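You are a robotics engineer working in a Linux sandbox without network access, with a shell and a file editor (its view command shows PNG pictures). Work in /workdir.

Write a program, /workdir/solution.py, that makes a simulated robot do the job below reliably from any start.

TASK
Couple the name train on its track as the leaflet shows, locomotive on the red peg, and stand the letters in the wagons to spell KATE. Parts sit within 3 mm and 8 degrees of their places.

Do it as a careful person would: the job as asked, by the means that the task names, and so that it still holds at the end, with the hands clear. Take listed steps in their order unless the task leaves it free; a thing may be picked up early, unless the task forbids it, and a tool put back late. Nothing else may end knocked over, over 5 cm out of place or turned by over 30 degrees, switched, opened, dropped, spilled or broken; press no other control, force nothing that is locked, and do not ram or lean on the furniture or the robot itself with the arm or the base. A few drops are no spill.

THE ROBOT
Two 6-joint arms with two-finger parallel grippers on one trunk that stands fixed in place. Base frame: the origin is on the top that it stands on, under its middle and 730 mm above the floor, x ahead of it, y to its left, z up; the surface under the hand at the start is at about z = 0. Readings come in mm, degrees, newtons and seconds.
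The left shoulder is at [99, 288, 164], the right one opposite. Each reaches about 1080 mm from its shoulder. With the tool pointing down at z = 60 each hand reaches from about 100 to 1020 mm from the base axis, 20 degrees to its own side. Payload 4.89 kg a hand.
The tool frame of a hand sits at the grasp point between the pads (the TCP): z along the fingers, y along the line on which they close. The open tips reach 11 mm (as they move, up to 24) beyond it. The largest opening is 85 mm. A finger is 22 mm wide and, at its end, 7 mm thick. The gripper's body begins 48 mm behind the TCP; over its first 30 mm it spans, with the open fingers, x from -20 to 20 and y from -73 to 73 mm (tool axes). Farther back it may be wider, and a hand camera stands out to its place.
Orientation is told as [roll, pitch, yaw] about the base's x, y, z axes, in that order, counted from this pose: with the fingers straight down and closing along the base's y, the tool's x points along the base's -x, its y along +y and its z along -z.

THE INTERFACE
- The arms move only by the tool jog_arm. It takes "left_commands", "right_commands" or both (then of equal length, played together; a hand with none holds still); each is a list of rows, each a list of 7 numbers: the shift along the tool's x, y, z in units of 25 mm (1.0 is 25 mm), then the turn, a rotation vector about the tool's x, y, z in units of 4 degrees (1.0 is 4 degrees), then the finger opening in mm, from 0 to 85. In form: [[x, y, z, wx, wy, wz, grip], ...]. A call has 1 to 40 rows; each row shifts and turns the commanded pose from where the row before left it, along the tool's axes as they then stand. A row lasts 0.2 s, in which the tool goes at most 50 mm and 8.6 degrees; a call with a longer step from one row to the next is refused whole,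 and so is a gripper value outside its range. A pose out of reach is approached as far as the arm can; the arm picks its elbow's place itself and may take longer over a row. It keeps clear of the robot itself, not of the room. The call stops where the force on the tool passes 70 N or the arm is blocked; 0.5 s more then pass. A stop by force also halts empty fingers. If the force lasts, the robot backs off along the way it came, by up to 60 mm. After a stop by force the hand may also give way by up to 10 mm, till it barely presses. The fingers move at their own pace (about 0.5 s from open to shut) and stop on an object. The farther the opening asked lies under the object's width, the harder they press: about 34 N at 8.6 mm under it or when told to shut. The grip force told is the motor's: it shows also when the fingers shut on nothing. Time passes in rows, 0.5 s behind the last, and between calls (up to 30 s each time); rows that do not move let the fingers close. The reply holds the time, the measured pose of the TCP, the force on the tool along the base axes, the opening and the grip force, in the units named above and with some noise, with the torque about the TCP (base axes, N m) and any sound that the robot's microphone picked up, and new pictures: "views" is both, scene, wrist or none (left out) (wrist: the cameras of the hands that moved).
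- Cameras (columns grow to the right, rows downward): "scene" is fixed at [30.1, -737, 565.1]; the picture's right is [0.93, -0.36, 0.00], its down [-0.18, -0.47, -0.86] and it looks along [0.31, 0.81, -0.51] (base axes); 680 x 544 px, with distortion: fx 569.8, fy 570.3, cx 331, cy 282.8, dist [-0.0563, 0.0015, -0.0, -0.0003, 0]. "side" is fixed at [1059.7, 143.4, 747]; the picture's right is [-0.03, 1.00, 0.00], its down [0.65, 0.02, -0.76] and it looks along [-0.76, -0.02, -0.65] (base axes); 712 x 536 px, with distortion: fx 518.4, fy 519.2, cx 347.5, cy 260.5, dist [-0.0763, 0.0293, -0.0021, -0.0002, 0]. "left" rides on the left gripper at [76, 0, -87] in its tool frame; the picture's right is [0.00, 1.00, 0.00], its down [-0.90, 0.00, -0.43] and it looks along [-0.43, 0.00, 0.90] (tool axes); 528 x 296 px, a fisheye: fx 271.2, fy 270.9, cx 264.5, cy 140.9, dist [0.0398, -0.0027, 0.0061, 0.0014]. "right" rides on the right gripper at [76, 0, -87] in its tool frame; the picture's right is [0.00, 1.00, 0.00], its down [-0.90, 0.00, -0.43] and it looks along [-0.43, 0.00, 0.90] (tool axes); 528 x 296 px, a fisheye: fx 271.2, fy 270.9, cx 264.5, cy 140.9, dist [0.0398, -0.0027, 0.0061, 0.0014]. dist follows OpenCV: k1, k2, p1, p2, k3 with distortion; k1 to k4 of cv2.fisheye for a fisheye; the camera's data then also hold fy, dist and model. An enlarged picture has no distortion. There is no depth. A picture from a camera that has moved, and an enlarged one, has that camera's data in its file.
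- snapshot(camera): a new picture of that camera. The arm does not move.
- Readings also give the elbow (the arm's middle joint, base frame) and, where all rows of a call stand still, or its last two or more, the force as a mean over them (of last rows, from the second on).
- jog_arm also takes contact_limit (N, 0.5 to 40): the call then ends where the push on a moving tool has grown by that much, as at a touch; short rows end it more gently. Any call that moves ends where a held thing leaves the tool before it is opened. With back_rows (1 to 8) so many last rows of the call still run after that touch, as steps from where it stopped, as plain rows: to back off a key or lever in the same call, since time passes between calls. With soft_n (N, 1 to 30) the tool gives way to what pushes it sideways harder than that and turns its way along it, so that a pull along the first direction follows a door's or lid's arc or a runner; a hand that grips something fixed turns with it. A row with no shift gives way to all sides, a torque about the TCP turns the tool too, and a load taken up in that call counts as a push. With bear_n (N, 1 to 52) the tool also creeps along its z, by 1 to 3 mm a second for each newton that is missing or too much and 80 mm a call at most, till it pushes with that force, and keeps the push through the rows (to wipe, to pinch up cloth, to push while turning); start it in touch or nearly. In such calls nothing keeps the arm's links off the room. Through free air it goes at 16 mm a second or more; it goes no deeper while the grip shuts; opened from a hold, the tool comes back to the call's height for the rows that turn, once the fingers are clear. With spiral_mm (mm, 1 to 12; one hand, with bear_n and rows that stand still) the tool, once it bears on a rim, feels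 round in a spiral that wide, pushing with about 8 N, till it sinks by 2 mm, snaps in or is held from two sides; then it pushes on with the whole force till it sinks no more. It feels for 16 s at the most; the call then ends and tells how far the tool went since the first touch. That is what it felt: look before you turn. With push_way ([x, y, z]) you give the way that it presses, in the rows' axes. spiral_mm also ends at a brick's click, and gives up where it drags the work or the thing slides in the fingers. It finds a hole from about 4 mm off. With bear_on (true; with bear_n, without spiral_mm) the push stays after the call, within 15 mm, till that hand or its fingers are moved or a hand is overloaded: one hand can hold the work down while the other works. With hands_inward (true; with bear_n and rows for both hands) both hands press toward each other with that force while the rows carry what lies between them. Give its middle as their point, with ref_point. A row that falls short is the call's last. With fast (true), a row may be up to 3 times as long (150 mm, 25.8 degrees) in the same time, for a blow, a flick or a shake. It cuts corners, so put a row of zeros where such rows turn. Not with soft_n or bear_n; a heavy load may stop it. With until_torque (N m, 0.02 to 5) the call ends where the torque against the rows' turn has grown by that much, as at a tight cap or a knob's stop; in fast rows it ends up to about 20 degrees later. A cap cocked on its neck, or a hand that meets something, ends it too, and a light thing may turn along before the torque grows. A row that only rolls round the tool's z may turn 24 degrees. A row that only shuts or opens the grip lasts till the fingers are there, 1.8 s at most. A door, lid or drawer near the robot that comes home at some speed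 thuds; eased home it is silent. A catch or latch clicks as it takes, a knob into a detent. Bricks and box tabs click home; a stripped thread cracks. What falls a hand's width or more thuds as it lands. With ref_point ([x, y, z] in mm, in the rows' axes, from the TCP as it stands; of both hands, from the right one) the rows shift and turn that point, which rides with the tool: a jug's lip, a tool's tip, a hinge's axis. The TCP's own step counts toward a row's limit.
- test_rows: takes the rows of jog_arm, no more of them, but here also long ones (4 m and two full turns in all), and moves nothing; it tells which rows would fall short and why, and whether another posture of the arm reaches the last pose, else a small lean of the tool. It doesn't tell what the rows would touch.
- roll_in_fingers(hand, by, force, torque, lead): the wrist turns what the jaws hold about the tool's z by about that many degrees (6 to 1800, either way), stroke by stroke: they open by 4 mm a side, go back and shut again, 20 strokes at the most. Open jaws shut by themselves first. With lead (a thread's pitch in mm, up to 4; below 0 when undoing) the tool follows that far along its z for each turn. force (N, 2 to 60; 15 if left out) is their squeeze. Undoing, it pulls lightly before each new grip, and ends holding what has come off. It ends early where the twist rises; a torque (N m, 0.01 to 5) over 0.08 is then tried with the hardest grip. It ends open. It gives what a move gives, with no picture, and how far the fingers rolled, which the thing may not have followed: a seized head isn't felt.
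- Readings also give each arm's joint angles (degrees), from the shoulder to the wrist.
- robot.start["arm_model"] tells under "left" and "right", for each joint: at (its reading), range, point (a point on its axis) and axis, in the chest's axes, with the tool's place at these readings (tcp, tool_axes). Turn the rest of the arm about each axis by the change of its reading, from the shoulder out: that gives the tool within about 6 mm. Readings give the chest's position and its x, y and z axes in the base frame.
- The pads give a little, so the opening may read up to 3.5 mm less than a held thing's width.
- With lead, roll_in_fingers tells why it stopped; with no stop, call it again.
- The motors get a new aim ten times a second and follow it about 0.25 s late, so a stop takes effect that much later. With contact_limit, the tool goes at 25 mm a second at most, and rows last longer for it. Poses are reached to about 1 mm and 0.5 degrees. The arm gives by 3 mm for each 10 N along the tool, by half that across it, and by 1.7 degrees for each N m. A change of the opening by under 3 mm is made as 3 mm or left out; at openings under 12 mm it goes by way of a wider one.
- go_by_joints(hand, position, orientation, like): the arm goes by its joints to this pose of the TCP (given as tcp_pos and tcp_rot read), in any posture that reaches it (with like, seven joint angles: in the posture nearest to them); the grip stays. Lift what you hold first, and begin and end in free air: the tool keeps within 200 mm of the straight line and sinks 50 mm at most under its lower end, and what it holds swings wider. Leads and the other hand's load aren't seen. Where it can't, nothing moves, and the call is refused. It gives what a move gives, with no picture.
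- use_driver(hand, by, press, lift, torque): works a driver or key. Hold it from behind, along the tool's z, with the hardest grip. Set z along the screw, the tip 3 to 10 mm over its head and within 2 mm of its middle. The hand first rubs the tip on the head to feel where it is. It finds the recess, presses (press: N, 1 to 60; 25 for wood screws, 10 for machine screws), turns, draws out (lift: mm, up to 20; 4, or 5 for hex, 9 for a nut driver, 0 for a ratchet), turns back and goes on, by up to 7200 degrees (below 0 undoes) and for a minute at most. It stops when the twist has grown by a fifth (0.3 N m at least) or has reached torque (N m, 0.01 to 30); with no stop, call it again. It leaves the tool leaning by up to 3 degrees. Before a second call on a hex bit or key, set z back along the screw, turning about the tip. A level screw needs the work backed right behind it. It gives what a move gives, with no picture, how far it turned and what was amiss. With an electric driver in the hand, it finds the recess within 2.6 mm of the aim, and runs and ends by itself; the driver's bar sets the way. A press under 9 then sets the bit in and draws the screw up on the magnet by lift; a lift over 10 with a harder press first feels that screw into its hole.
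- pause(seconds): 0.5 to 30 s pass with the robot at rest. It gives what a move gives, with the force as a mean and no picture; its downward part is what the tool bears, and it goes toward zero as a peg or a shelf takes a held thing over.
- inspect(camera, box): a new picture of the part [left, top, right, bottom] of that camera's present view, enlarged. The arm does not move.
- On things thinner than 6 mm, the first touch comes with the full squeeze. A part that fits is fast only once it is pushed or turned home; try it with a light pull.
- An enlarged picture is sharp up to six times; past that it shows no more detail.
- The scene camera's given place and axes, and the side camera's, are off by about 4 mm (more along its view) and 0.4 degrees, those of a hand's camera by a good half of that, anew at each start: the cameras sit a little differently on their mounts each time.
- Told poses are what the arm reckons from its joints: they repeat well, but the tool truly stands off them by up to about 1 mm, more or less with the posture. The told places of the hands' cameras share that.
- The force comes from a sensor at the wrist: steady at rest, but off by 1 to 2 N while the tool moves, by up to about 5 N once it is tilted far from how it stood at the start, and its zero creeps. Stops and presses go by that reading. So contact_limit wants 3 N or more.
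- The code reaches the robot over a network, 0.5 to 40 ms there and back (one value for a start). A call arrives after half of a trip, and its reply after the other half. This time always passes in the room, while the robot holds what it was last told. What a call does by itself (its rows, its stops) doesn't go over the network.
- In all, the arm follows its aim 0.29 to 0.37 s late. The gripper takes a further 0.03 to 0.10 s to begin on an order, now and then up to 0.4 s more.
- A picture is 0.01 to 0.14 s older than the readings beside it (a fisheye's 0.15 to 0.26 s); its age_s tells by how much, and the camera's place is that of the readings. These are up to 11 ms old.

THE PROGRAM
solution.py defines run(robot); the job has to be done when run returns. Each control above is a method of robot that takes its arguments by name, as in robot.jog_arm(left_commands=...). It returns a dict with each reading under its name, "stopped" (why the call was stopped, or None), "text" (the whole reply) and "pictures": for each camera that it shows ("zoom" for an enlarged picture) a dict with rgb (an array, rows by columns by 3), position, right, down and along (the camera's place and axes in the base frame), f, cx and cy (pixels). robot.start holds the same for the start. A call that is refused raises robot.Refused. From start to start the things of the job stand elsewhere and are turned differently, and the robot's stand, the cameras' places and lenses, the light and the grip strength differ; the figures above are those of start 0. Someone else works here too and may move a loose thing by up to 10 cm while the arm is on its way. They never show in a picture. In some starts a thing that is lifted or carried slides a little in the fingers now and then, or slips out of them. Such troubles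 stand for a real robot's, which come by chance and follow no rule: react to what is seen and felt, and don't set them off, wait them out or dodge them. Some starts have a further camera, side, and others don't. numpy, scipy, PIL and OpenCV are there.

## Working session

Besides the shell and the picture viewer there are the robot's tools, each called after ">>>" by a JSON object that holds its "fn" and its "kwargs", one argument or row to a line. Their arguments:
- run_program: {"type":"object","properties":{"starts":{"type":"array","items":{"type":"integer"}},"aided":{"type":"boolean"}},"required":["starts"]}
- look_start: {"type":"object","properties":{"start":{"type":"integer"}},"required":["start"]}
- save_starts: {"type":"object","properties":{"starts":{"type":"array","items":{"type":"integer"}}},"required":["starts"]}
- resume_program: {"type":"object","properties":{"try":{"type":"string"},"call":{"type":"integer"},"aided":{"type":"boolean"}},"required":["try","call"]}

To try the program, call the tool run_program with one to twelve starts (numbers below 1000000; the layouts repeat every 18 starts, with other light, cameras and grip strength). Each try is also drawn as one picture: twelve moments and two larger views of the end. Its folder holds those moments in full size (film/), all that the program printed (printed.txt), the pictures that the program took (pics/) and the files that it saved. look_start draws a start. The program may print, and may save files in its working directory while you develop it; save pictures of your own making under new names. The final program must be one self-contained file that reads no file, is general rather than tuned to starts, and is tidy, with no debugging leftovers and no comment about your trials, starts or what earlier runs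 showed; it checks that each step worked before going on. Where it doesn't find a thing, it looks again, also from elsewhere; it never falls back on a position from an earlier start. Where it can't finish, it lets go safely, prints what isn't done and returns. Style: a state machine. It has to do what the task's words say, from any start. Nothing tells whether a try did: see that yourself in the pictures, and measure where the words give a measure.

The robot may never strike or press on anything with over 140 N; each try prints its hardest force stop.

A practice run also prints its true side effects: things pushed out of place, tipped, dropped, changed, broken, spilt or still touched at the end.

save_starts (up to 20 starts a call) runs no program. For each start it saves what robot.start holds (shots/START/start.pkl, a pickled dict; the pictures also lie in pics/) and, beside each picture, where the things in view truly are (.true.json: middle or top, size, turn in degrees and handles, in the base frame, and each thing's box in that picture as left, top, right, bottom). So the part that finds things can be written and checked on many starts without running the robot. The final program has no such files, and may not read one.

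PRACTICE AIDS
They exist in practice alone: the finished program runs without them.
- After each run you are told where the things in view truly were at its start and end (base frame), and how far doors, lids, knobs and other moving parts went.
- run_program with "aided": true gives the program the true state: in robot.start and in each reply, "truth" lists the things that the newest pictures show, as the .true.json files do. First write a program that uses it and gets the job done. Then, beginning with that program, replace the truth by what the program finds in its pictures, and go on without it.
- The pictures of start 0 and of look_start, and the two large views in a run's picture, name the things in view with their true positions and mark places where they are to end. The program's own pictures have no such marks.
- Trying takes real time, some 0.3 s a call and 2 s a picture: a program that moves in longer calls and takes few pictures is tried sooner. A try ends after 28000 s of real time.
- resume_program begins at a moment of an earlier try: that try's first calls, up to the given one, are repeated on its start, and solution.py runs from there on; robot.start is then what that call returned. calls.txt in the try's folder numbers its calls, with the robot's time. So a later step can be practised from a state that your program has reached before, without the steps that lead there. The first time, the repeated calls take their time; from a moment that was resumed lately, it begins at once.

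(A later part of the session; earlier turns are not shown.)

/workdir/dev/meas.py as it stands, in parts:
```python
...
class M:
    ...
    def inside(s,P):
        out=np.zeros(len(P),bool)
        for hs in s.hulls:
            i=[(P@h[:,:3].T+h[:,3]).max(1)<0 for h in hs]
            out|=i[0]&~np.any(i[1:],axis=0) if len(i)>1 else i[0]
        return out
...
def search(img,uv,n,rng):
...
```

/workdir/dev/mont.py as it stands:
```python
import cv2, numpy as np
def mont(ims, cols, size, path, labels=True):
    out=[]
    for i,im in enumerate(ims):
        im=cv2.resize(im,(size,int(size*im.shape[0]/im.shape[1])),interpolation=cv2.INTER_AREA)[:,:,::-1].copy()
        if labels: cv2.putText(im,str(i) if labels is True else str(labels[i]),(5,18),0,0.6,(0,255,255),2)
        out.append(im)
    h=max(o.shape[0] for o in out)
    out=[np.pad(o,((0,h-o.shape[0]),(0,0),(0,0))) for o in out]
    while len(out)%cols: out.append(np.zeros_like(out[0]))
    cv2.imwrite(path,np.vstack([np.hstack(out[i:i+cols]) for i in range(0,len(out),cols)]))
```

View /workdir/dev/a.png

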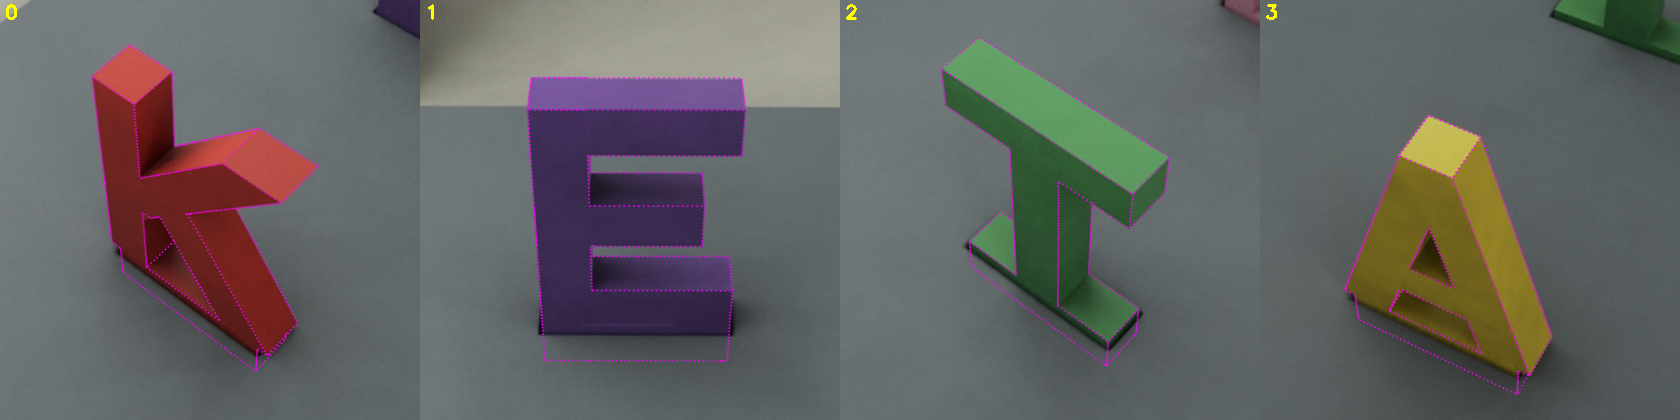

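```bash
cd /workdir && mkdir -p src
cat > src/a_geometry.py <<'EOF'
"""Builds the name train: the locomotive on the red peg, four wagons behind it, then K, A, T and E.

Every part is found by fitting a model of its edges and colours to pictures of the hand cameras.
A state machine takes one part after the other from where it lies to its place, and looks at the
result of each step before it goes on. Lengths are in mm; a pose is a 4 x 4 matrix.
"""
import itertools
from dataclasses import dataclass, field

import cv2
import numpy as np
from scipy.spatial import ConvexHull
from scipy.spatial.distance import cdist
from scipy.spatial.transform import Rotation

X, Y, Z = np.eye(3)


# ---------------------------------------------------------------------------------- geometry

def unit(v):
    v = np.asarray(v, float)
    return v / np.maximum(np.linalg.norm(v, axis=-1, keepdims=True), 1e-9)


def turn(axis, degrees):
    return Rotation.from_rotvec(unit(axis) * degrees, degrees=True).as_matrix()


def swing(a, b):
    """The least rotation that takes direction a to direction b."""
    axis = np.cross(a, b)
    return turn(axis if np.linalg.norm(axis) > 1e-6 else X, angle_between(a, b))


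def angle_between(a, b):
    return np.degrees(np.arccos(np.clip(unit(a) @ unit(b), -1, 1)))


def pose(position=(0, 0, 0), rotation=np.eye(3)):
    result = np.eye(4)
    result[:3, :3], result[:3, 3] = rotation, position
    return result


def inverse(p):
    return pose(-p[:3, :3].T @ p[:3, 3], p[:3, :3].T)


def apply(p, points):
    return np.asarray(points, float) @ p[:3, :3].T + p[:3, 3]


def shifted(p, shift):
    return pose(p[:3, 3] + shift, p[:3, :3])


def from_twist(twist):
    """The pose given by a shift in mm and a rotation vector in degrees."""
    return pose(twist[:3], Rotation.from_rotvec(twist[3:], degrees=True).as_matrix())


def to_twist(p):
    return np.r_[p[:3, 3], Rotation.from_matrix(p[:3, :3]).as_rotvec(degrees=True)]


def gap(a, b):
    """How far two poses are apart, in mm and in degrees."""
    twist = to_twist(inverse(a) @ b)
    return np.linalg.norm(twist[:3]), np.linalg.norm(twist[3:])


def box(xs, ys, zs):
    return np.array(list(itertools.product(xs, ys, zs)), float)


def lathe(axis, centre, profile, sides=20):
    """Corners of a round body about axis 0, 1 or 2; the profile lists (height, radius)."""
    angles = np.arange(sides) * 2 * np.pi / sides
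    points = [(r * np.cos(a), r * np.sin(a), h) for h, r in profile for a in angles]
    return np.roll(points, axis - 2, axis=1) + centre


def beads(a, b, radius, count):
    """A row of balls (x, y, z, radius) from a to b."""
    return np.c_[np.linspace(a, b, count), np.full(count, radius)]


class Solid:
    """A convex body of one paint, less any convex hollows."""

    def __init__(self, paint, corners, *hollows):
        self.paint = paint
        self.hulls = [ConvexHull(points) for points in (corners, *hollows)]
        self.planes = [np.unique(hull.equations.round(6), axis=0) for hull in self.hulls]
        self.middle = (corners.min(0) + corners.max(0)) / 2
        self.radius = np.linalg.norm(corners - self.middle, axis=1).max()

    def distance(self, points):
        """About how far points are outside the body; below zero inside."""
        body, *hollows = [(points @ p[:, :3].T + p[:, 3]).max(1) for p in self.planes]
        return np.max([body] + [-h for h in hollows], axis=0)

    def blocks(self, points, rays):
        """Whether the rays that leave these points pass through the body."""
        def span(planes, grown):
            slope = rays @ planes[:, :3].T
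            slope[np.abs(slope) < 1e-9] = 1e-9
            reach = (grown - points @ planes[:, :3].T - planes[:, 3]) / slope
            return np.where(slope < 0, reach, 0).max(1).clip(0), np.where(slope > 0, reach, 1e9).min(1)

        enter, leave = span(self.planes[0], -0.08)
        blocked = leave > enter
        for planes in self.planes[1:]:
            hollow_enter, hollow_leave = span(planes, 0.08)
            blocked &= (hollow_enter > enter) | (hollow_leave < leave)
        return blocked


class Body:
    """Several solids that stand in the way of hands and of sight."""

    def __init__(self, solids):
        self.solids = solids
        self.corners = np.vstack([s.hulls[0].points for s in solids])
        self.middle = (self.corners.min(0) + self.corners.max(0)) / 2
        self.radius = np.linalg.norm(self.corners - self.middle, axis=1).max()

    def distance(self, points):
        return np.min([s.distance(points) for s in self.solids], axis=0)

    def hides(self, points, eye):
        rays = unit(eye - points)
        hidden = np.zeros(len(points), bool)
        for solid in self.solids:
            offsets = solid.middle - points
            near = (offsets ** 2).sum(1) - (offsets * rays).sum(1) ** 2 < solid.radius ** 2
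            near &= ~hidden
            if near.any():
                hidden[near] = solid.blocks(points[near], rays[near])
        return hidden


class Shape(Body):
    """A body with points along its edges and on its skin, by which it is known in a picture."""

    def __init__(self, solids, spacing):
        super().__init__(solids)
        self.sample_edges(spacing)
        self.sample_skin(3 * spacing)
        self.sights = {}

    def sample_edges(self, spacing):
        rows = []
        for hull in (hull for solid in self.solids for hull in solid.hulls):
            normals = hull.equations[:, :3]
            for face, neighbours in enumerate(hull.neighbors):
                for corner, other in enumerate(neighbours):
                    if other > face and normals[face] @ normals[other] < 0.9999:
                        a, b = hull.points[np.delete(hull.simplices[face], corner)]
                        count = max(1, round(np.linalg.norm(b - a) / spacing))
                        weight = np.linalg.norm(b - a) / count / spacing
                        rows += [np.r_[a + (b - a) * (i + 0.5) / count, unit(b - a), normals[face], normals[other], weight]
                                 for i in range(count)]
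        rows = np.array(rows)
        points, tangents, first, second = np.split(rows[:, :12], 4, axis=1)
        sharp = (first * second).sum(1) < 0.7
        across = np.cross(tangents, first)
        filled = np.mean([self.distance(points + 0.2 * (np.cos(a) * first + np.sin(a) * across)) < 0
                          for a in (np.arange(24) + 0.5) * np.pi / 12], axis=0)
        real = (filled > 0.05) & (filled < 0.95) & np.where(sharp, np.abs(filled - 0.5) > 0.07, filled < 0.6)
        self.edges, self.tangents, self.weights = points[real], tangents[real], rows[real, 12]
        self.faces, self.sharp = (first[real], second[real]), sharp[real]

    def sample_skin(self, spacing):
        random = np.random.default_rng(0)
        points, paints = [], []
        for solid in self.solids:
            hull = solid.hulls[0]
            triangles = hull.points[hull.simplices]
            areas = np.linalg.norm(np.cross(*(triangles[:, 1:] - triangles[:, :1]).swapaxes(0, 1)), axis=1)
            chosen = random.choice(len(areas), int(hull.area / spacing ** 2) + 1, p=areas / areas.sum())
            shares = random.dirichlet(np.ones(3), len(chosen))
            points.append(np.einsum('ij,ijk->ik', shares, triangles[chosen]))
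            paints += [solid.paint] * len(chosen)
        points = np.vstack(points)
        outside = np.abs(self.distance(points)) < 0.01
        self.skin, self.paints = points[outside], np.array(paints)[outside]

    def seen_from(self, eye):
        """Indices of the edge points and of the skin points that show from this place."""
        facing = [((eye - self.edges) * normals).sum(1) > 0 for normals in self.faces]
        edges = np.flatnonzero(self.sharp | (facing[0] != facing[1]))
        return edges[~self.hides(self.edges[edges], eye)], np.flatnonzero(~self.hides(self.skin, eye))

    def sketch_from(self, eye):
        """A thinned, remembered seen_from, good for all eyes in about this direction."""
        direction = np.round(4 * unit(eye - self.middle))
        key = tuple(direction)
        if key not in self.sights:
            edges, skin = self.seen_from(self.middle + unit(direction + 0.01) * 8 * self.radius)
            length = np.cumsum(self.weights[edges])
            self.sights[key] = (edges[np.searchsorted(length, np.linspace(0, length[-1], 90))],
                                skin[np.linspace(0, len(skin) - 1, 60).astype(int)])
        return self.sights[key]
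EOF
cat > src/d_arm.py <<'EOF'


# -------------------------------------------------------------------------------------- arms

DOWN = np.diag([-1.0, 1.0, -1.0])
CAMERA_PLACE = np.array([76.0, 0.0, -87.0])
CAMERA_AXIS = unit([-0.43, 0.0, 0.90])
WIDE_OPEN = 85.0


def finger_reach(width):
    """How far the finger tips stand beyond the TCP at this opening."""
    return np.sqrt(57.15 ** 2 - (width / 2 - 5) ** 2) - 32.3


def hand_body(width):
    """The gripper in its tool frame, for what it hides from its own camera."""
    inner, tip = width / 2, finger_reach(width)
    solids = [Solid(None, box((-38, 38), (-45, 45), (-150, -75))), Solid(None, box((-20, 20), (-35, 35), (-75, -48)))]
    for side in (-1, 1):
        joint = box((-15, 15), (inner + 2, inner + 28), (tip - 34,))
        pieces = (box((-11.5, 11.5), (inner, inner + 8), (tip - 39, tip + 0.7)),
                  np.vstack([box((-8, 8), (inner + 7, inner + 15), (tip - 4,)), joint]),
                  np.vstack([box((-20, 20), (5, 73), (-70,)), joint]))
        solids += [Solid(None, piece * (1, side, 1)) for piece in pieces]
    return Body(solids)


def finger_balls(width):
    """Balls that fill the two fingers, in the tool frame."""
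    inner, tip = width / 2, finger_reach(width)
    finger = np.vstack([beads((-8, inner + 3.5, tip - back), (8, inner + 3.5, tip - back), 3.5, 4) for back in (3.3, 10, 18, 28)]
                       + [beads((-3, inner + 10, tip - back), (3, inner + 10, tip - back), radius, 2)
                          for back, radius in ((10, 5), (20, 7))]
                       + [beads((0, inner + 14, tip - 36), (0, inner / 3 + 38, -52), 16, 3)])
    return np.vstack([finger, finger * (1, -1, 1, 1)])


PALM_BALLS = np.vstack([beads((0, -45, -66), (0, 45, -66), 22, 5), beads((0, 0, -102), (0, 0, -135), 42, 2),
                        beads((-40, -8, -92), (-40, 8, -92), 18, 2), beads((-40, 0, -110), (60, 0, -110), 20, 2),
                        beads((83, -8, -99), (83, 8, -99), 21, 2)])


@dataclass
class Posture:
    """An arm at one tool pose: the balls that fill its fixed end, its forearm and its wrist."""
    root: np.ndarray
    forearm: np.ndarray
    wrist: np.ndarray
    stretch: float


class Linkage:
    """The geometry of one arm, in the elbow-up posture that it starts in."""

    def __init__(self, start, side):
        model = start['arm_model'][side]
        foot, shoulder, _, elbow, bend, twist, _ = np.array(model['point']) + start['chest position']
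        inward = unit(shoulder - foot)
        wrist = np.array(model['point'][6]) + start['chest position']
        tcp = np.array(model['tcp']) + start['chest position']
        self.sign = 1 if side == 'left' else -1
        self.foot = foot
        self.shoulder_offset = (shoulder - foot) @ inward
        self.wrist_offset = (twist - foot) @ inward
        self.upper = np.linalg.norm(np.cross(elbow - shoulder, inward))
        self.lower = np.linalg.norm(np.cross(bend - elbow, inward))
        self.knuckle = (wrist - twist) @ unit(model['axis'][5]) * self.sign
        self.tool = (tcp - twist) @ np.array(model['tool_axes'][2])

    def axes(self, wrist, pointing):
        """The arm's forward and inward directions and the axis of its fifth joint."""
        x, y = (wrist - self.foot)[:2]
        heading = np.arctan2(y, x) + self.sign * np.arcsin(min(1, self.wrist_offset / np.hypot(x, y)))
        forward = np.array([np.cos(heading), np.sin(heading), 0])
        right = np.array([forward[1], -forward[0], 0])
        return forward, self.sign * right, unit(np.cross(right, pointing))

    def coordinates(self, tool):
        """A tool pose as the wrist's bearing, radius and height, the pointing direction and the spin."""
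        wrist = tool[:3, 3] - self.tool * tool[:3, 2]
        fifth = self.axes(wrist, tool[:3, 2])[2]
        x, y = (wrist - self.foot)[:2]
        spin = np.arctan2(-fifth @ tool[:3, 1], -fifth @ tool[:3, 0])
        return np.r_[np.arctan2(y, x), np.hypot(x, y), wrist[2], tool[:3, 2], spin]

    def tool_pose(self, coordinates):
        bearing, radius, height, *pointing, spin = coordinates
        pointing = unit(pointing)
        wrist = np.r_[self.foot[:2] + radius * np.array([np.cos(bearing), np.sin(bearing)]), height]
        fifth = self.axes(wrist, pointing)[2]
        x = np.sin(spin) * np.cross(pointing, fifth) - np.cos(spin) * fifth
        return pose(wrist + self.tool * pointing, np.c_[x, np.cross(pointing, x), pointing])

    def posture(self, tool):
        """The Posture for a tool pose, or None where the joints do not reach it."""
        pointing = tool[:3, 2]
        wrist = tool[:3, 3] - self.tool * pointing
        forward, inward, fifth = self.axes(wrist, pointing)
        twist = wrist - self.knuckle * fifth
        bend = twist - self.wrist_offset * inward
        out, up = (bend - self.foot) @ forward, bend[2] - self.foot[2]
        span = np.hypot(out, up)
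        if (not 140 < span < self.upper + self.lower - 6 or (wrist - self.foot) @ forward < 60
                or abs(pointing @ inward) > 0.93 or fifth @ tool[:3, 0] > np.cos(np.radians(9))):
            return None
        rise = np.arctan2(up, out) + np.arccos((self.upper ** 2 + span ** 2 - self.lower ** 2) / (2 * self.upper * span))
        elbow = self.foot + self.upper * (np.cos(rise) * forward + np.sin(rise) * Z)
        side = self.shoulder_offset * inward
        root = [beads(self.foot * (1, 1, 0.1), self.foot * (1, 1, 0.4), 72, 2), beads(self.foot * (1, 1, 0.7), self.foot * (1, 1, 1.1), 62, 2),
                beads(self.foot + side / 2, self.foot + side, 64, 2), beads(self.foot + side, elbow + side, 54, 9)]
        forearm = [beads(elbow + side, elbow, 60, 3), beads(elbow, bend, 42, 10)]
        wrists = [beads(bend - 15 * inward, twist, 42, 4), beads(twist - 15 * fifth, wrist, 42, 3),
                  beads(wrist - 15 * pointing, wrist + 80 * pointing, 42, 3)]
        return Posture(np.vstack(root), np.vstack(forearm), np.vstack(wrists), span / (self.upper + self.lower))

    def route(self, start, end):
        """Tool poses from start to end that swing round the arm's foot and keep the last joint in range."""
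        a, b = self.coordinates(start), self.coordinates(end)
        distance, _ = gap(start, end)
        count = int(max(distance / 30, np.degrees(np.abs(b - a)[[0, 3, 4, 5, 6]].sum()) / 12)) + 1
        return [self.tool_pose(c) for c in np.linspace(a, b, count + 1)[1:-1]] + [end]


def carried(p, balls):
    return np.c_[apply(p, balls[:, :3]), balls[:, 3]]


def room_between(a, b):
    return (cdist(a[:, :3], b[:, :3]) - a[:, 3:] - b[:, 3]).min()


def line(start, end, step=30.0):
    """Poses along the straight way from start to end, at most step mm and 8 degrees apart."""
    twist = to_twist(inverse(start) @ end)
    count = int(max(np.linalg.norm(twist[:3]) / step, np.linalg.norm(twist[3:]) / 8)) + 1
    return [start @ from_twist(twist * (i + 1) / count) for i in range(count)]
EOF
cat > dev/t_reach.py <<'EOF'


import pickle, re, time
def tool_of(r, side):
    return pose(r[side + '_tcp_pos'], Rotation.from_euler('xyz', r[side + '_tcp_rot'], degrees=True).as_matrix() @ DOWN)
def rows_of(a, path, grip):
    rows = []
    for b in path:
        t = to_twist(inverse(a) @ b); rows.append([float(x) for x in (*(t[:3] / 25), *(t[3:] / 4), grip)]); a = b
    return rows
def run(robot):
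    K = {s: Linkage(robot.start, s) for s in ('left', 'right')}
    print(vars(K['left']), vars(K['right']))
    cur = {s: tool_of(robot.start, s) for s in K}
    def go(s, goal, straight=False):
        path = [goal] if straight else K[s].route(cur[s], goal)
        fine = []; a = cur[s]
        for b in path: fine += line(a, b, 45); a = b
        rows = rows_of(cur[s], fine, 50)
        for i in range(0, len(rows), 40): r = robot.jog_arm(**{s + '_commands': rows[i:i + 40]})
        cur[s] = tool_of(r, s); print(s, gap(cur[s], goal), r['stopped'], r[s + '_joint angles'], np.degrees(K[s].coordinates(cur[s])[-1]), r[s + '_elbow'], K[s].posture(cur[s]).forearm[2].round())
    for s in K: go(s, shifted(cur[s], 100 * Z), True)
    home = {s: pose((400, 420 * K[s].sign, 330), DOWN) for s in K}
    aside = {s: pose((125, 150 * K[s].sign, 650), turn(Z, -50 * K[s].sign) @ DOWN) for s in K}
    for s in K: go(s, home[s])
    rng = np.random.default_rng(1); out = []
    t0 = time.time()
    for s, o in (('left', 'right'), ('right', 'left')):
        for mode in ('own', 'other'):
            if mode == 'other':
                go(o, aside[o]); robot.snapshot(camera='side')
            n = 0
            while n < 110:
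                foot = K[s if mode == 'own' else o].foot
                ang = rng.uniform(-100, 40) * np.sign(foot[1]); d = rng.uniform(150, 330) if mode == 'own' else rng.uniform(100, 220)
                p = np.r_[foot[:2] + d * np.array([np.cos(np.radians(ang)), np.sin(np.radians(ang))]), rng.uniform(40, 80)]
                az = rng.uniform(0, 6.28)
                R = turn([np.cos(az), np.sin(az), 0], rng.uniform(0, 30) * (rng.random() < .7)) @ turn(Z, rng.uniform(-180, 180)) @ DOWN
                goal = pose(p, R)
                if K[s].posture(goal) is None: continue
                pre = shifted(goal, np.r_[(110 if mode == 'own' else 0) * unit(p[:2] - foot[:2]), 60] + (0 if mode == 'own' else np.array([90, -60 * np.sign(foot[1]), 0])))
                if K[s].posture(pre) is None: continue
                path = K[s].route(cur[s], pre)
                path = path[::-1][::int(len(path) / 25) + 1][::-1] + line(pre, goal, 12)
                r = robot.test_rows(**{s + '_commands': rows_of(cur[s], path, 50)})
                out.append((s, mode, path, cur[o].copy(), r['text'])); n += 1
            if mode == 'other': go(o, home[o])
    print(time.time() - t0, robot.pause(seconds=0.5)['time_s'])
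    pickle.dump((robot.start, out), open('out.pkl', 'wb'))
EOF
cat src/a_geometry.py src/d_arm.py dev/t_reach.py > solution.py
```

```text
(no output)
```

>>> {"fn": "run_program", "kwargs": {
  "starts": [15]
}}

```text
start 15: the program ran to its end; ended at 31 s after 451 calls; force stops 0; side effects: none; picture: runs/005_start15/film.png
truly, at the start (base frame, mm): train track middle [303.0, 10.0, 17.0], turned -89.0 degrees; toy locomotive middle [492.0, 300.0, 29.0], turned 94.0 degrees; toy wagon middle [176.0, 305.0, 20.0], turned 85.0 degrees; toy wagon middle [167.0, 89.0, 15.0], turned -19.0 degrees; toy wagon middle [423.0, 338.0, 27.0], turned -71.0 degrees; toy wagon middle [294.0, 402.0, 27.0], turned 83.0 degrees; purple letter middle [400.0, -265.0, 30.0], turned -90.0 degrees; red letter middle [325.0, -265.0, 30.0], turned -90.0 degrees; green letter middle [325.0, -365.0, 30.0], turned -90.0 degrees; yellow letter middle [250.0, -365.0, 30.0], turned -90.0 degrees; name train leaflet middle [560.0, 10.0, 133.0], turned -90.0 degrees; pink letter middle [400.0, -365.0, 30.0], turned -90.0 degrees; wagon board middle [320.0, 335.0, 6.0], turned -90.0 degrees; letter board middle [320.0, -315.0, 6.0], turned -90.0 degrees
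truly, at the end (base frame, mm): train track middle [303.0, 10.0, 17.0], turned -89.0 degrees; toy locomotive middle [492.0, 300.0, 29.0], turned 94.0 degrees; toy wagon middle [176.0, 305.0, 20.0], turned 85.0 degrees; toy wagon middle [167.0, 89.0, 15.0], turned -19.0 degrees; toy wagon middle [423.0, 338.0, 27.0], turned -71.0 degrees; toy wagon middle [294.0, 402.0, 27.0], turned 83.0 degrees; purple letter middle [400.0, -265.0, 30.0], turned -90.0 degrees; red letter middle [325.0, -265.0, 30.0], turned -90.0 degrees; green letter middle [325.0, -365.0, 30.0], turned -90.0 degrees; yellow letter middle [250.0, -365.0, 30.0], turned -90.0 degrees; pink letter middle [400.0, -365.0, 30.0], turned -90.0 degrees; wagon board middle [320.0, 335.0, 6.0], turned -90.0 degrees; green lead plug middle [319.0, -502.0, 7.0], turned -90.0 degrees; letter board middle [320.0, -315.0, 6.0], turned -90.0 degrees; green lead plug middle [319.0, -578.0, 7.0], turned -90.0 degrees; teal letter middle [250.0, -265.0, 30.0], turned -90.0 degrees
{'sign': 1, 'foot': array([ 59.9, 420.1, 164. ]), 'shoulder_offset': np.float64(138.02670031555488), 'wrist_offset': np.float64(134.0055942633844), 'upper': np.float64(425.02730343989333), 'lower': np.float64(392.04566293317663), 'knuckle': np.float64(100.00161807079948), 'tool': np.float64(242.12573)} {'sign': -1, 'foot': array([  59.9, -419.9,  164. ]), 'shoulder_offset': np.float64(137.99427524357665), 'wrist_offset': np.float64(134.10396893157633), 'upper': np.float64(425.03337898760384), 'lower': np.float64(392.0059483939721), 'knuckle': np.float64(99.95849267806183), 'tool': np.float64(242.00925)}
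left (np.float64(0.2999999999999756), np.float64(0.14129788000607443)) None [7.3, 4.3, 0.0, 79.0, 83.4, 90.0, 7.3] 7.3069809359128755 [90.9, 408.9, 588.0] [ 92. 416. 588.  60.]
right (np.float64(0.17320508075695862), np.float64(0.0)) None [2.1, 12.0, 0.0, 68.7, 80.8, 90.0, 2.2] -2.1691944276341952 [148.0, -409.9, 580.1] [ 149. -417.  580.   60.]
left (np.float64(0.19999999999996138), np.float64(0.28284264067556636)) None [-23.1, -25.0, 0.0, 111.7, 87.0, 90.1, -23.1] -23.091712219468562 [-101.9, 343.1, 549.0] [-105.  350.  549.   60.]
right (np.float64(0.6403124237433077), np.float64(0.4357093860108207)) None [-23.5, -25.0, 0.0, 111.8, 86.9, 89.6, -23.4] 23.416389695740907 [-101.8, -342.1, 549.0] [-105. -348.  549.   60.]
right (np.float64(0.9899494936611476), np.float64(0.14142134726243152)) None [47.6, -12.3, 0.0, 49.1, 36.7, 89.9, -2.4] 2.46321677964014 [-6.1, -481.8, 579.0] [  -2. -487.  579.   60.]
right (np.float64(0.6403124237432923), np.float64(0.44721341386100133)) None [-23.0, -24.7, 0.0, 111.5, 86.7, 90.4, -23.0] 23.003231743522875 [-100.9, -344.0, 549.8] [-104. -350.  550.   60.]
left (np.float64(2.4372115213908283), np.float64(0.2236067750451331)) None [47.1, -12.6, 0.0, 49.2, 36.6, 89.8, -2.8] -2.8299089305765532 [-7.9, 482.9, 579.2] [ -3. 488. 579.  60.]
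left (np.float64(1.6911534525287364), np.float64(0.29988352056498835)) None [-23.0, -24.7, 0.0, 111.7, 86.8, 90.0, -23.2] -23.22461918117183 [-101.2, 343.9, 549.8] [-104.  351.  550.   60.]
188.1200349330902 31.1
```

```bash
cd /workdir && cat src/a_geometry.py src/d_arm.py > /tmp/core.py && cat > dev/an_reach.py <<'EOF'
import sys; sys.path.insert(0,'/tmp')
from core import *
import pickle,re,collections
start,out=pickle.load(open('runs/005_start15/out.pkl','rb'))
K = {s: Linkage(start, s) for s in ('left', 'right')}
hand=np.vstack([finger_balls(50),PALM_BALLS])
print(collections.Counter(re.sub(r'[\d.]+','N',re.search(r'row \d+: ([^;]*)',t).group(1)) if 'short' in t else 'ok' for *_,t in out))
def clear(s,T,oT):
    o='left' if s=='right' else 'right'
    P=K[s].posture(T); O=K[o].posture(oT)
    if P is None: return None
    h=carried(T,hand); ob=np.vstack([O.root,O.forearm,O.wrist,carried(oT,hand)])
    return dict(hand_root=room_between(h,P.root),wrist_root=room_between(P.wrist,P.root),hand_fore=room_between(h,P.forearm),hand_other=room_between(h,ob),wrist_other=room_between(P.wrist,ob),arm_other=room_between(np.vstack([P.root,P.forearm]),ob))
rows=[]
for s,mode,path,oT,t in out:
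    k=int(re.search(r'\(row (\d+)',t).group(1)) if 'short' in t else None
    cs=[clear(s,T,oT) for T in path[:k]]
    if any(c is None for c in cs): print('none',t[:100]); continue
    m=min((v,n) for c in cs for n,v in c.items())
    if k: 
        sh=float(re.search(r'short by ([\d.]+)',t).group(1))
        rows.append(('bad',mode,m[1],m[0],sh,re.search(r'row \d+: ([^;]*)',t).group(1)))
    else: rows.append(('ok',mode,m[1],m[0],0,''))
for key in sorted({r[:3] for r in rows},key=lambda k:k[1:]):
    v=sorted(r[3] for r in rows if r[:3]==key)
    print(key,len(v),np.round(v[:10] if key[0]=='ok' else v[-14:]))
EOF
python3 dev/an_reach.py
```

```text
Counter({'ok': 268, "the arm would meet the robot's body": 87, 'the arm would meet the other arm': 85})
('ok', 'other', 'hand_fore') 1 [107.]
('ok', 'other', 'hand_other') 95 [ 7.  8.  9. 11. 12. 15. 17. 18. 20. 20.]
('bad', 'other', 'hand_other') 116 [36. 37. 39. 40. 46. 48. 48. 51. 54. 58. 59. 66. 70. 71.]
('ok', 'other', 'wrist_other') 1 [35.]
('bad', 'other', 'wrist_other') 7 [-13.   2.   5.  12.  16.  26.  31.]
('ok', 'own', 'hand_fore') 34 [60. 62. 62. 65. 68. 78. 89. 93. 95. 96.]
('bad', 'own', 'hand_fore') 5 [ 82.  90. 103. 110. 114.]
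('ok', 'own', 'hand_other') 1 [111.]
('ok', 'own', 'hand_root') 41 [16. 17. 18. 23. 23. 25. 30. 31. 32. 32.]
('bad', 'own', 'hand_root') 37 [14. 14. 14. 16. 17. 17. 17. 17. 18. 20. 20. 21. 22. 30.]
('bad', 'own', 'wrist_root') 7 [22. 23. 26. 26. 27. 27. 29.]
('ok', 'own', 'wrist_root') 95 [29. 32. 35. 36. 39. 39. 40. 40. 41. 44.]
```

```bash
cd /workdir && cat >> dev/an_reach.py <<'EOF'
print()
L=[]
for s,mode,path,oT,t in out:
    if 'short' not in t: continue
    k=int(re.search(r'\(row (\d+)',t).group(1)); T=path[k-1]; c=clear(s,T,oT)
    m=min(c.values())
    if m>32:
        P=K[s].posture(T)
        L.append((m,f"{s} {mode} row {k}/{len(path)} {T[:3,3].round()} z{T[:3,2].round(2)} x{T[:3,0].round(1)} { {a[:8]:int(b) for a,b in c.items()} } {re.search(r'row \d+: the arm would meet ([^;]*; short by [\d.]+)',t).group(1)}"))
for m,l in sorted(L)[::-1][:16]: print(l)
print(len(L))
EOF
python3 dev/an_reach.py | tail -18
```

```text
right own row 19/30 [ 40. -32. 136.] z[ 0.  0. -1.] x[-0.1 -1.   0. ] {'hand_roo': 204, 'wrist_ro': 184, 'hand_for': 114, 'hand_oth': 193, 'wrist_ot': 187, 'arm_othe': 340} the robot's body; short by 14.0
right own row 20/31 [ 38. -52. 138.] z[ 0.  0. -1.] x[-0.8  0.7  0. ] {'hand_roo': 218, 'wrist_ro': 174, 'hand_for': 114, 'hand_oth': 202, 'wrist_ot': 206, 'arm_othe': 359} the robot's body; short by 29.0
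left own row 20/31 [ 43.  49. 125.] z[ 0.    0.31 -0.95] x[ 0.8 -0.6 -0.2] {'hand_roo': 256, 'wrist_ro': 222, 'hand_for': 108, 'hand_oth': 175, 'wrist_ot': 126, 'arm_othe': 278} the robot's body; short by 9.0
right own row 21/32 [ 21.  10. 102.] z[ 0.  0. -1.] x[ 0.8 -0.5  0. ] {'hand_roo': 282, 'wrist_ro': 198, 'hand_for': 104, 'hand_oth': 168, 'wrist_ot': 147, 'arm_othe': 291} the robot's body; short by 36.0
left own row 20/31 [ 64. -13. 122.] z[ 0.27  0.04 -0.96] x[0.9 0.2 0.3] {'hand_roo': 297, 'wrist_ro': 210, 'hand_for': 82, 'hand_oth': 152, 'wrist_ot': 132, 'arm_othe': 268} the robot's body; short by 6.0
left other row 24/26 [ 258. -502.   77.] z[ 0.03 -0.18 -0.98] x[-0.4  0.9 -0.2] {'hand_roo': 385, 'wrist_ro': 281, 'hand_for': 117, 'hand_oth': 71, 'wrist_ot': 97, 'arm_othe': 217} the robot's body; short by 4.0
left other row 25/25 [ 240. -452.   77.] z[ 0.  0. -1.] x[0.8 0.6 0. ] {'hand_roo': 410, 'wrist_ro': 281, 'hand_for': 104, 'hand_oth': 69, 'wrist_ot': 87, 'arm_othe': 218} the robot's body; short by 6.0
right other row 20/26 [254. 461.  98.] z[ 0.19  0.09 -0.98] x[-0.3 -0.9 -0.2] {'hand_roo': 391, 'wrist_ro': 281, 'hand_for': 103, 'hand_oth': 65, 'wrist_ot': 77, 'arm_othe': 199} the robot's body; short by 11.0
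left other row 26/26 [ 236. -461.   71.] z[-0.05  0.01 -1.  ] x[ 0.1 -1.  -0. ] {'hand_roo': 390, 'wrist_ro': 281, 'hand_for': 117, 'hand_oth': 58, 'wrist_ot': 92, 'arm_othe': 221} the robot's body; short by 13.0
left other row 25/26 [ 231. -472.   85.] z[-0.04 -0.09 -1.  ] x[ 0.1 -1.   0.1] {'hand_roo': 410, 'wrist_ro': 281, 'hand_for': 119, 'hand_oth': 57, 'wrist_ot': 88, 'arm_othe': 219} the robot's body; short by 4.0
left other row 24/25 [ 244. -417.   83.] z[ 0.21  0.04 -0.98] x[0.5 0.8 0.2] {'hand_roo': 408, 'wrist_ro': 281, 'hand_for': 77, 'hand_oth': 53, 'wrist_ot': 57, 'arm_othe': 192} the robot's body; short by 4.0
left other row 24/26 [ 225. -444.   79.] z[ 0.  0. -1.] x[0.9 0.5 0. ] {'hand_roo': 414, 'wrist_ro': 281, 'hand_for': 109, 'hand_oth': 51, 'wrist_ot': 73, 'arm_othe': 211} the robot's body; short by 7.0
left other row 23/26 [ 208. -486.   89.] z[-0.11 -0.16 -0.98] x[ 0.7 -0.7  0. ] {'hand_roo': 418, 'wrist_ro': 281, 'hand_for': 125, 'hand_oth': 47, 'wrist_ot': 79, 'arm_othe': 214} the robot's body; short by 4.0
left other row 20/25 [ 294. -374.   69.] z[ 0.27  0.32 -0.91] x[-0.9 -0.2 -0.4] {'hand_roo': 383, 'wrist_ro': 281, 'hand_for': 86, 'hand_oth': 47, 'wrist_ot': 89, 'arm_othe': 207} the robot's body; short by 13.0
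left other row 26/26 [ 230. -451.   48.] z[ 0.  0. -1.] x[-0.5 -0.9  0. ] {'hand_roo': 416, 'wrist_ro': 281, 'hand_for': 114, 'hand_oth': 46, 'wrist_ot': 71, 'arm_othe': 200} the robot's body; short by 13.0
right other row 23/25 [229. 411.  88.] z[ 0.09 -0.1  -0.99] x[-0.3  1.  -0.1] {'hand_roo': 407, 'wrist_ro': 281, 'hand_for': 105, 'hand_oth': 40, 'wrist_ot': 64, 'arm_othe': 207} the robot's body; short by 7.0
20
```

```bash
cd /workdir && cat > dev/an_reach2.py <<'EOF'
exec(open('dev/an_reach.py').read().split("rows=[]")[0])
ok=[];bad=[]
for s,mode,path,oT,t in out:
    k=int(re.search(r'\(row (\d+)',t).group(1)) if 'short' in t else None
    def balls(T):
        P=K[s].posture(T); return np.vstack([P.root,P.forearm,P.wrist,carried(T,hand)])
    good=path[:k-1] if k else path
    b=np.vstack([balls(T) for T in good]); ok.append(b[np.hypot(b[:,0],b[:,1])<300])
    if k and "robot's body" in t:
        c=clear(s,path[k-1],oT)
        if min(c['hand_root'],c['wrist_root'])>60: bad.append((mode,balls(path[k-1]),c,path[k-1]))
ok=np.vstack(ok); print(len(bad))
best=[]
for x0 in range(-120,21,10):
  for lean in (-30,-20,-10,0,10):
    for top in (200,300,500,800):
      pole=beads((x0,0,0),(x0+np.tan(np.radians(lean))*top,0,top),0,30)
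      a=room_between(ok,pole); b=[room_between(x[1],pole) for x in bad]
      best.append((max(b)-a,x0,lean,top,a,max(b)))
for b in sorted(best)[:6]: print(np.round(b))
_,x0,lean,top,_,_=sorted(best)[0]
pole=beads((x0,0,0),(x0+np.tan(np.radians(lean))*top,0,top),0,30)
for m,b,c,T in bad:
    d=(cdist(b[:,:3],pole[:,:3])-b[:,3:]).min(1); print(m,d.min().round(),b[d.argmin()].round(),d.argmin())
res=collections.defaultdict(list)
for s,mode,path,oT,t in out:
    if 'other arm' in t:
        k=int(re.search(r'\(row (\d+)',t).group(1)); c=clear(s,path[k-1],oT); m=min((v,n) for n,v in c.items()); res[m[1]].append(round(m[0]))
print({k:sorted(v)[-12:] for k,v in res.items()})
EOF
python3 dev/an_reach2.py | cut -c1-200 | awk 'NR<=8 || NR%3==0 || /hand_other/'
```

```text
Counter({'ok': 268, "the arm would meet the robot's body": 87, 'the arm would meet the other arm': 85})
43
[  81. -110.   10.  800.   15.   97.]
[  81. -120.   10.  800.   16.   98.]
[  83. -120.   10.  500.   17.   99.]
[  83. -110.   10.  500.   15.   98.]
[ 85. -40.   0. 800.  15. 100.]
[ 86. -50.   0. 800.  16. 102.]
own 5.0 [ -6. -24. 369.  42.] 35
other 50.0 [ 61.   8. 337.  60.] 15
other 55.0 [ 65.   7. 336.  60.] 15
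other 19.0 [ 17.  59. 424.  60.] 15
other 47.0 [ 57.  59. 427.  60.] 15
other 54.0 [ 62.  64. 434.  60.] 15
other 14.0 [ 22.  43. 401.  60.] 15
other 66.0 [ 54.  42. 283.  54.] 13
own 44.0 [ 40. -32. 393.  42.] 35
other 22.0 [ 32. -35. 389.  60.] 15
other 48.0 [ 60. -13. 349.  60.] 15
other 23.0 [ 34. -35. 390.  60.] 15
other 35.0 [ 49. -24. 371.  60.] 15
other 23.0 [ 34. -36. 392.  60.] 15
other 50.0 [ 38. -89. 463.  60.] 15
{'hand_other': [19, 19, 20, 20, 20, 21, 21, 21, 22, 23, 23, 24], 'wrist_other': [-13, 2, 5, 16]}
```

```bash
cd /workdir && python3 -c "
import sys; sys.path.insert(0,'dev')
from mont import *
import glob
fs=sorted(glob.glob('runs/005_start15/pics/*side.png'))
mont([cv2.imread(f)[:,:,::-1] for f in fs[1:3]],2,600,'dev/a.png')"
```

```text
(no output)
```

View /workdir/dev/a.png

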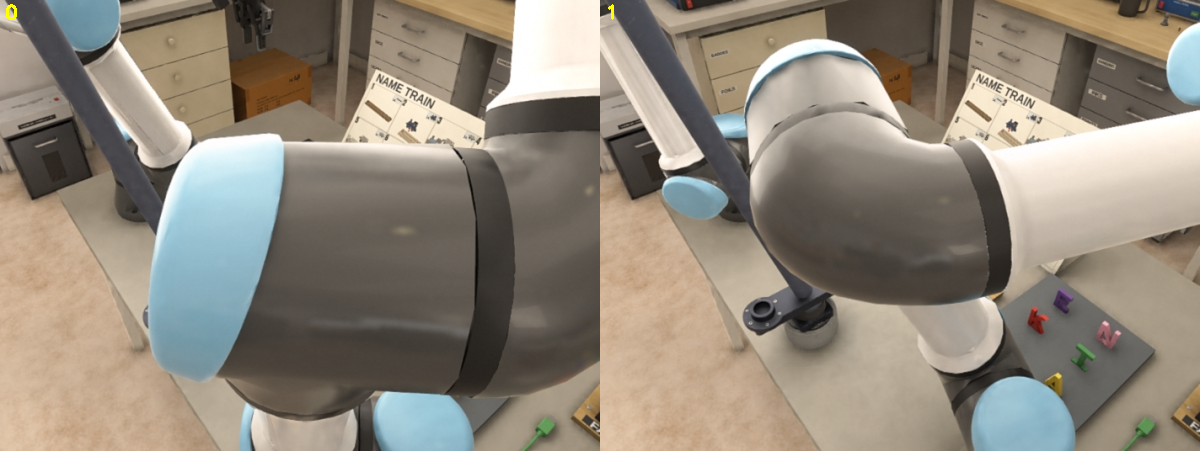

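```bash
cd /workdir && cat > dev/an_reach3.py <<'EOF'
exec(open('dev/an_reach.py').read().split("rows=[]")[0])
import itertools
S=np.zeros((900,1000,3),np.uint8)+255
okp=[];badp=[]
for s,mode,path,oT,t in out:
    k=int(re.search(r'\(row (\d+)',t).group(1)) if 'short' in t else None
    good=path[:k-1] if k else path
    for T in good:
        P=K[s].posture(T); okp.append((np.vstack([P.root,P.forearm,P.wrist,carried(T,hand)])*[1,K[s].sign,1,1]))
    if k and "robot's body" in t:
        c=clear(s,path[k-1],oT); T=path[k-1]; P=K[s].posture(T)
        if min(c['hand_root'],c['wrist_root'])>60: badp.append((np.vstack([P.root,P.forearm,P.wrist,carried(T,hand)])*[1,K[s].sign,1,1],float(re.search(r'short by ([\d.]+)',t).group(1)),mode,s))
okp=np.array(okp)
for b,sh,mode,s in sorted(badp,key=lambda b:b[1])[:22]:
    print(mode,s,sh,'elbow',b[15,:3].round(),'wrist1',b[28,:3].round(),'W',b[34,:3].round())
e=okp[:,15]; e=e[np.hypot(e[:,0],e[:,1])<125]; print('ok elbows',np.unique(e[:,:3].round(),axis=0)[np.argsort(np.hypot(*np.unique(e[:,:3].round(),axis=0)[:,:2].T))][:22].tolist())
for i in (28,31,34):
    e=okp[:,i]; print('ok',i,e[np.argsort(np.hypot(e[:,0],e[:,1]))[:5],:3].round().tolist())
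EOF
python3 dev/an_reach3.py
```

```text
Counter({'ok': 268, "the arm would meet the robot's body": 87, 'the arm would meet the other arm': 85})
other left 4.0 elbow [ 65.   8. 337.] wrist1 [ 345. -306.  319.] W [ 240. -451.  326.]
other left 4.0 elbow [ 73.  -1. 313.] wrist1 [ 356. -312.  296.] W [ 252. -457.  315.]
other left 4.0 elbow [ 62.  12. 346.] wrist1 [ 340. -303.  315.] W [ 234. -447.  327.]
other left 4.0 elbow [ 62.  64. 434.] wrist1 [ 345. -207.  279.] W [ 246. -355.  304.]
other left 4.0 elbow [ 39.  35. 389.] wrist1 [ 303. -285.  316.] W [ 192. -426.  319.]
other right 4.0 elbow [ 43.  32. 385.] wrist1 [ 310. -289.  330.] W [ 199. -427.  303.]
other right 4.0 elbow [ 50.  24. 371.] wrist1 [ 323. -296.  344.] W [ 214. -439.  344.]
own left 6.0 elbow [-74. 385. 589.] wrist1 [129. 100. 354.] W [ -2. -23. 354.]
other left 6.0 elbow [ 65.   7. 336.] wrist1 [ 345. -307.  319.] W [ 240. -452.  319.]
other left 6.0 elbow [ 17.  59. 424.] wrist1 [ 266. -262.  313.] W [ 148. -393.  281.]
other right 6.0 elbow [ 30. 134. 506.] wrist1 [288. -88. 259.] W [ 188. -236.  277.]
other right 6.0 elbow [ -7. 156. 519.] wrist1 [ 233. -120.  311.] W [ 118. -257.  321.]
other left 7.0 elbow [ 57.  59. 427.] wrist1 [ 336. -227.  295.] W [ 235. -374.  310.]
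other left 7.0 elbow [ 57.  16. 356.] wrist1 [ 332. -300.  322.] W [ 225. -444.  322.]
other right 7.0 elbow [ 43.  30. 381.] wrist1 [ 309. -288.  309.] W [ 198. -430.  308.]
other right 7.0 elbow [ 47.  27. 376.] wrist1 [ 316. -295.  339.] W [ 207. -437.  347.]
other right 7.0 elbow [ 49.  24. 371.] wrist1 [ 318. -291.  298.] W [ 209. -434.  298.]
other right 7.0 elbow [ 47.  27. 376.] wrist1 [ 316. -294.  335.] W [ 207. -436.  328.]
other left 8.0 elbow [  7. 131. 501.] wrist1 [ 253. -138.  290.] W [ 141. -278.  300.]
other right 8.0 elbow [ 60.  13. 349.] wrist1 [ 336. -304.  338.] W [ 230. -448.  327.]
other right 8.0 elbow [ 76.  53. 419.] wrist1 [ 366. -214.  273.] W [ 272. -367.  280.]
other right 8.0 elbow [ 34.  36. 392.] wrist1 [ 295. -290.  340.] W [ 182. -429.  331.]
ok elbows [[36.0, 38.0, 395.0], [28.0, 45.0, 404.0], [25.0, 47.0, 407.0], [37.0, 39.0, 397.0], [23.0, 49.0, 411.0], [37.0, 40.0, 398.0], [45.0, 33.0, 388.0], [28.0, 49.0, 411.0], [39.0, 41.0, 401.0], [46.0, 33.0, 388.0], [42.0, 38.0, 395.0], [31.0, 48.0, 410.0], [51.0, 26.0, 375.0], [28.0, 50.0, 413.0], [52.0, 25.0, 373.0], [50.0, 30.0, 382.0], [50.0, 30.0, 383.0], [46.0, 36.0, 391.0], [52.0, 27.0, 376.0], [52.0, 27.0, 377.0], [14.0, 57.0, 420.0], [40.0, 43.0, 403.0]]
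ok 28 [[116.0, -108.0, 284.0], [123.0, -100.0, 289.0], [129.0, -93.0, 294.0], [136.0, -86.0, 298.0], [142.0, -78.0, 303.0]]
ok 31 [[58.0, 20.0, 359.0], [55.0, 30.0, 354.0], [53.0, 40.0, 348.0], [51.0, 50.0, 343.0], [11.0, 76.0, 362.0]]
ok 34 [[37.0, -21.0, 365.0], [55.0, -8.0, 355.0], [47.0, 41.0, 365.0], [6.0, 64.0, 362.0], [66.0, 2.0, 375.0]]
```

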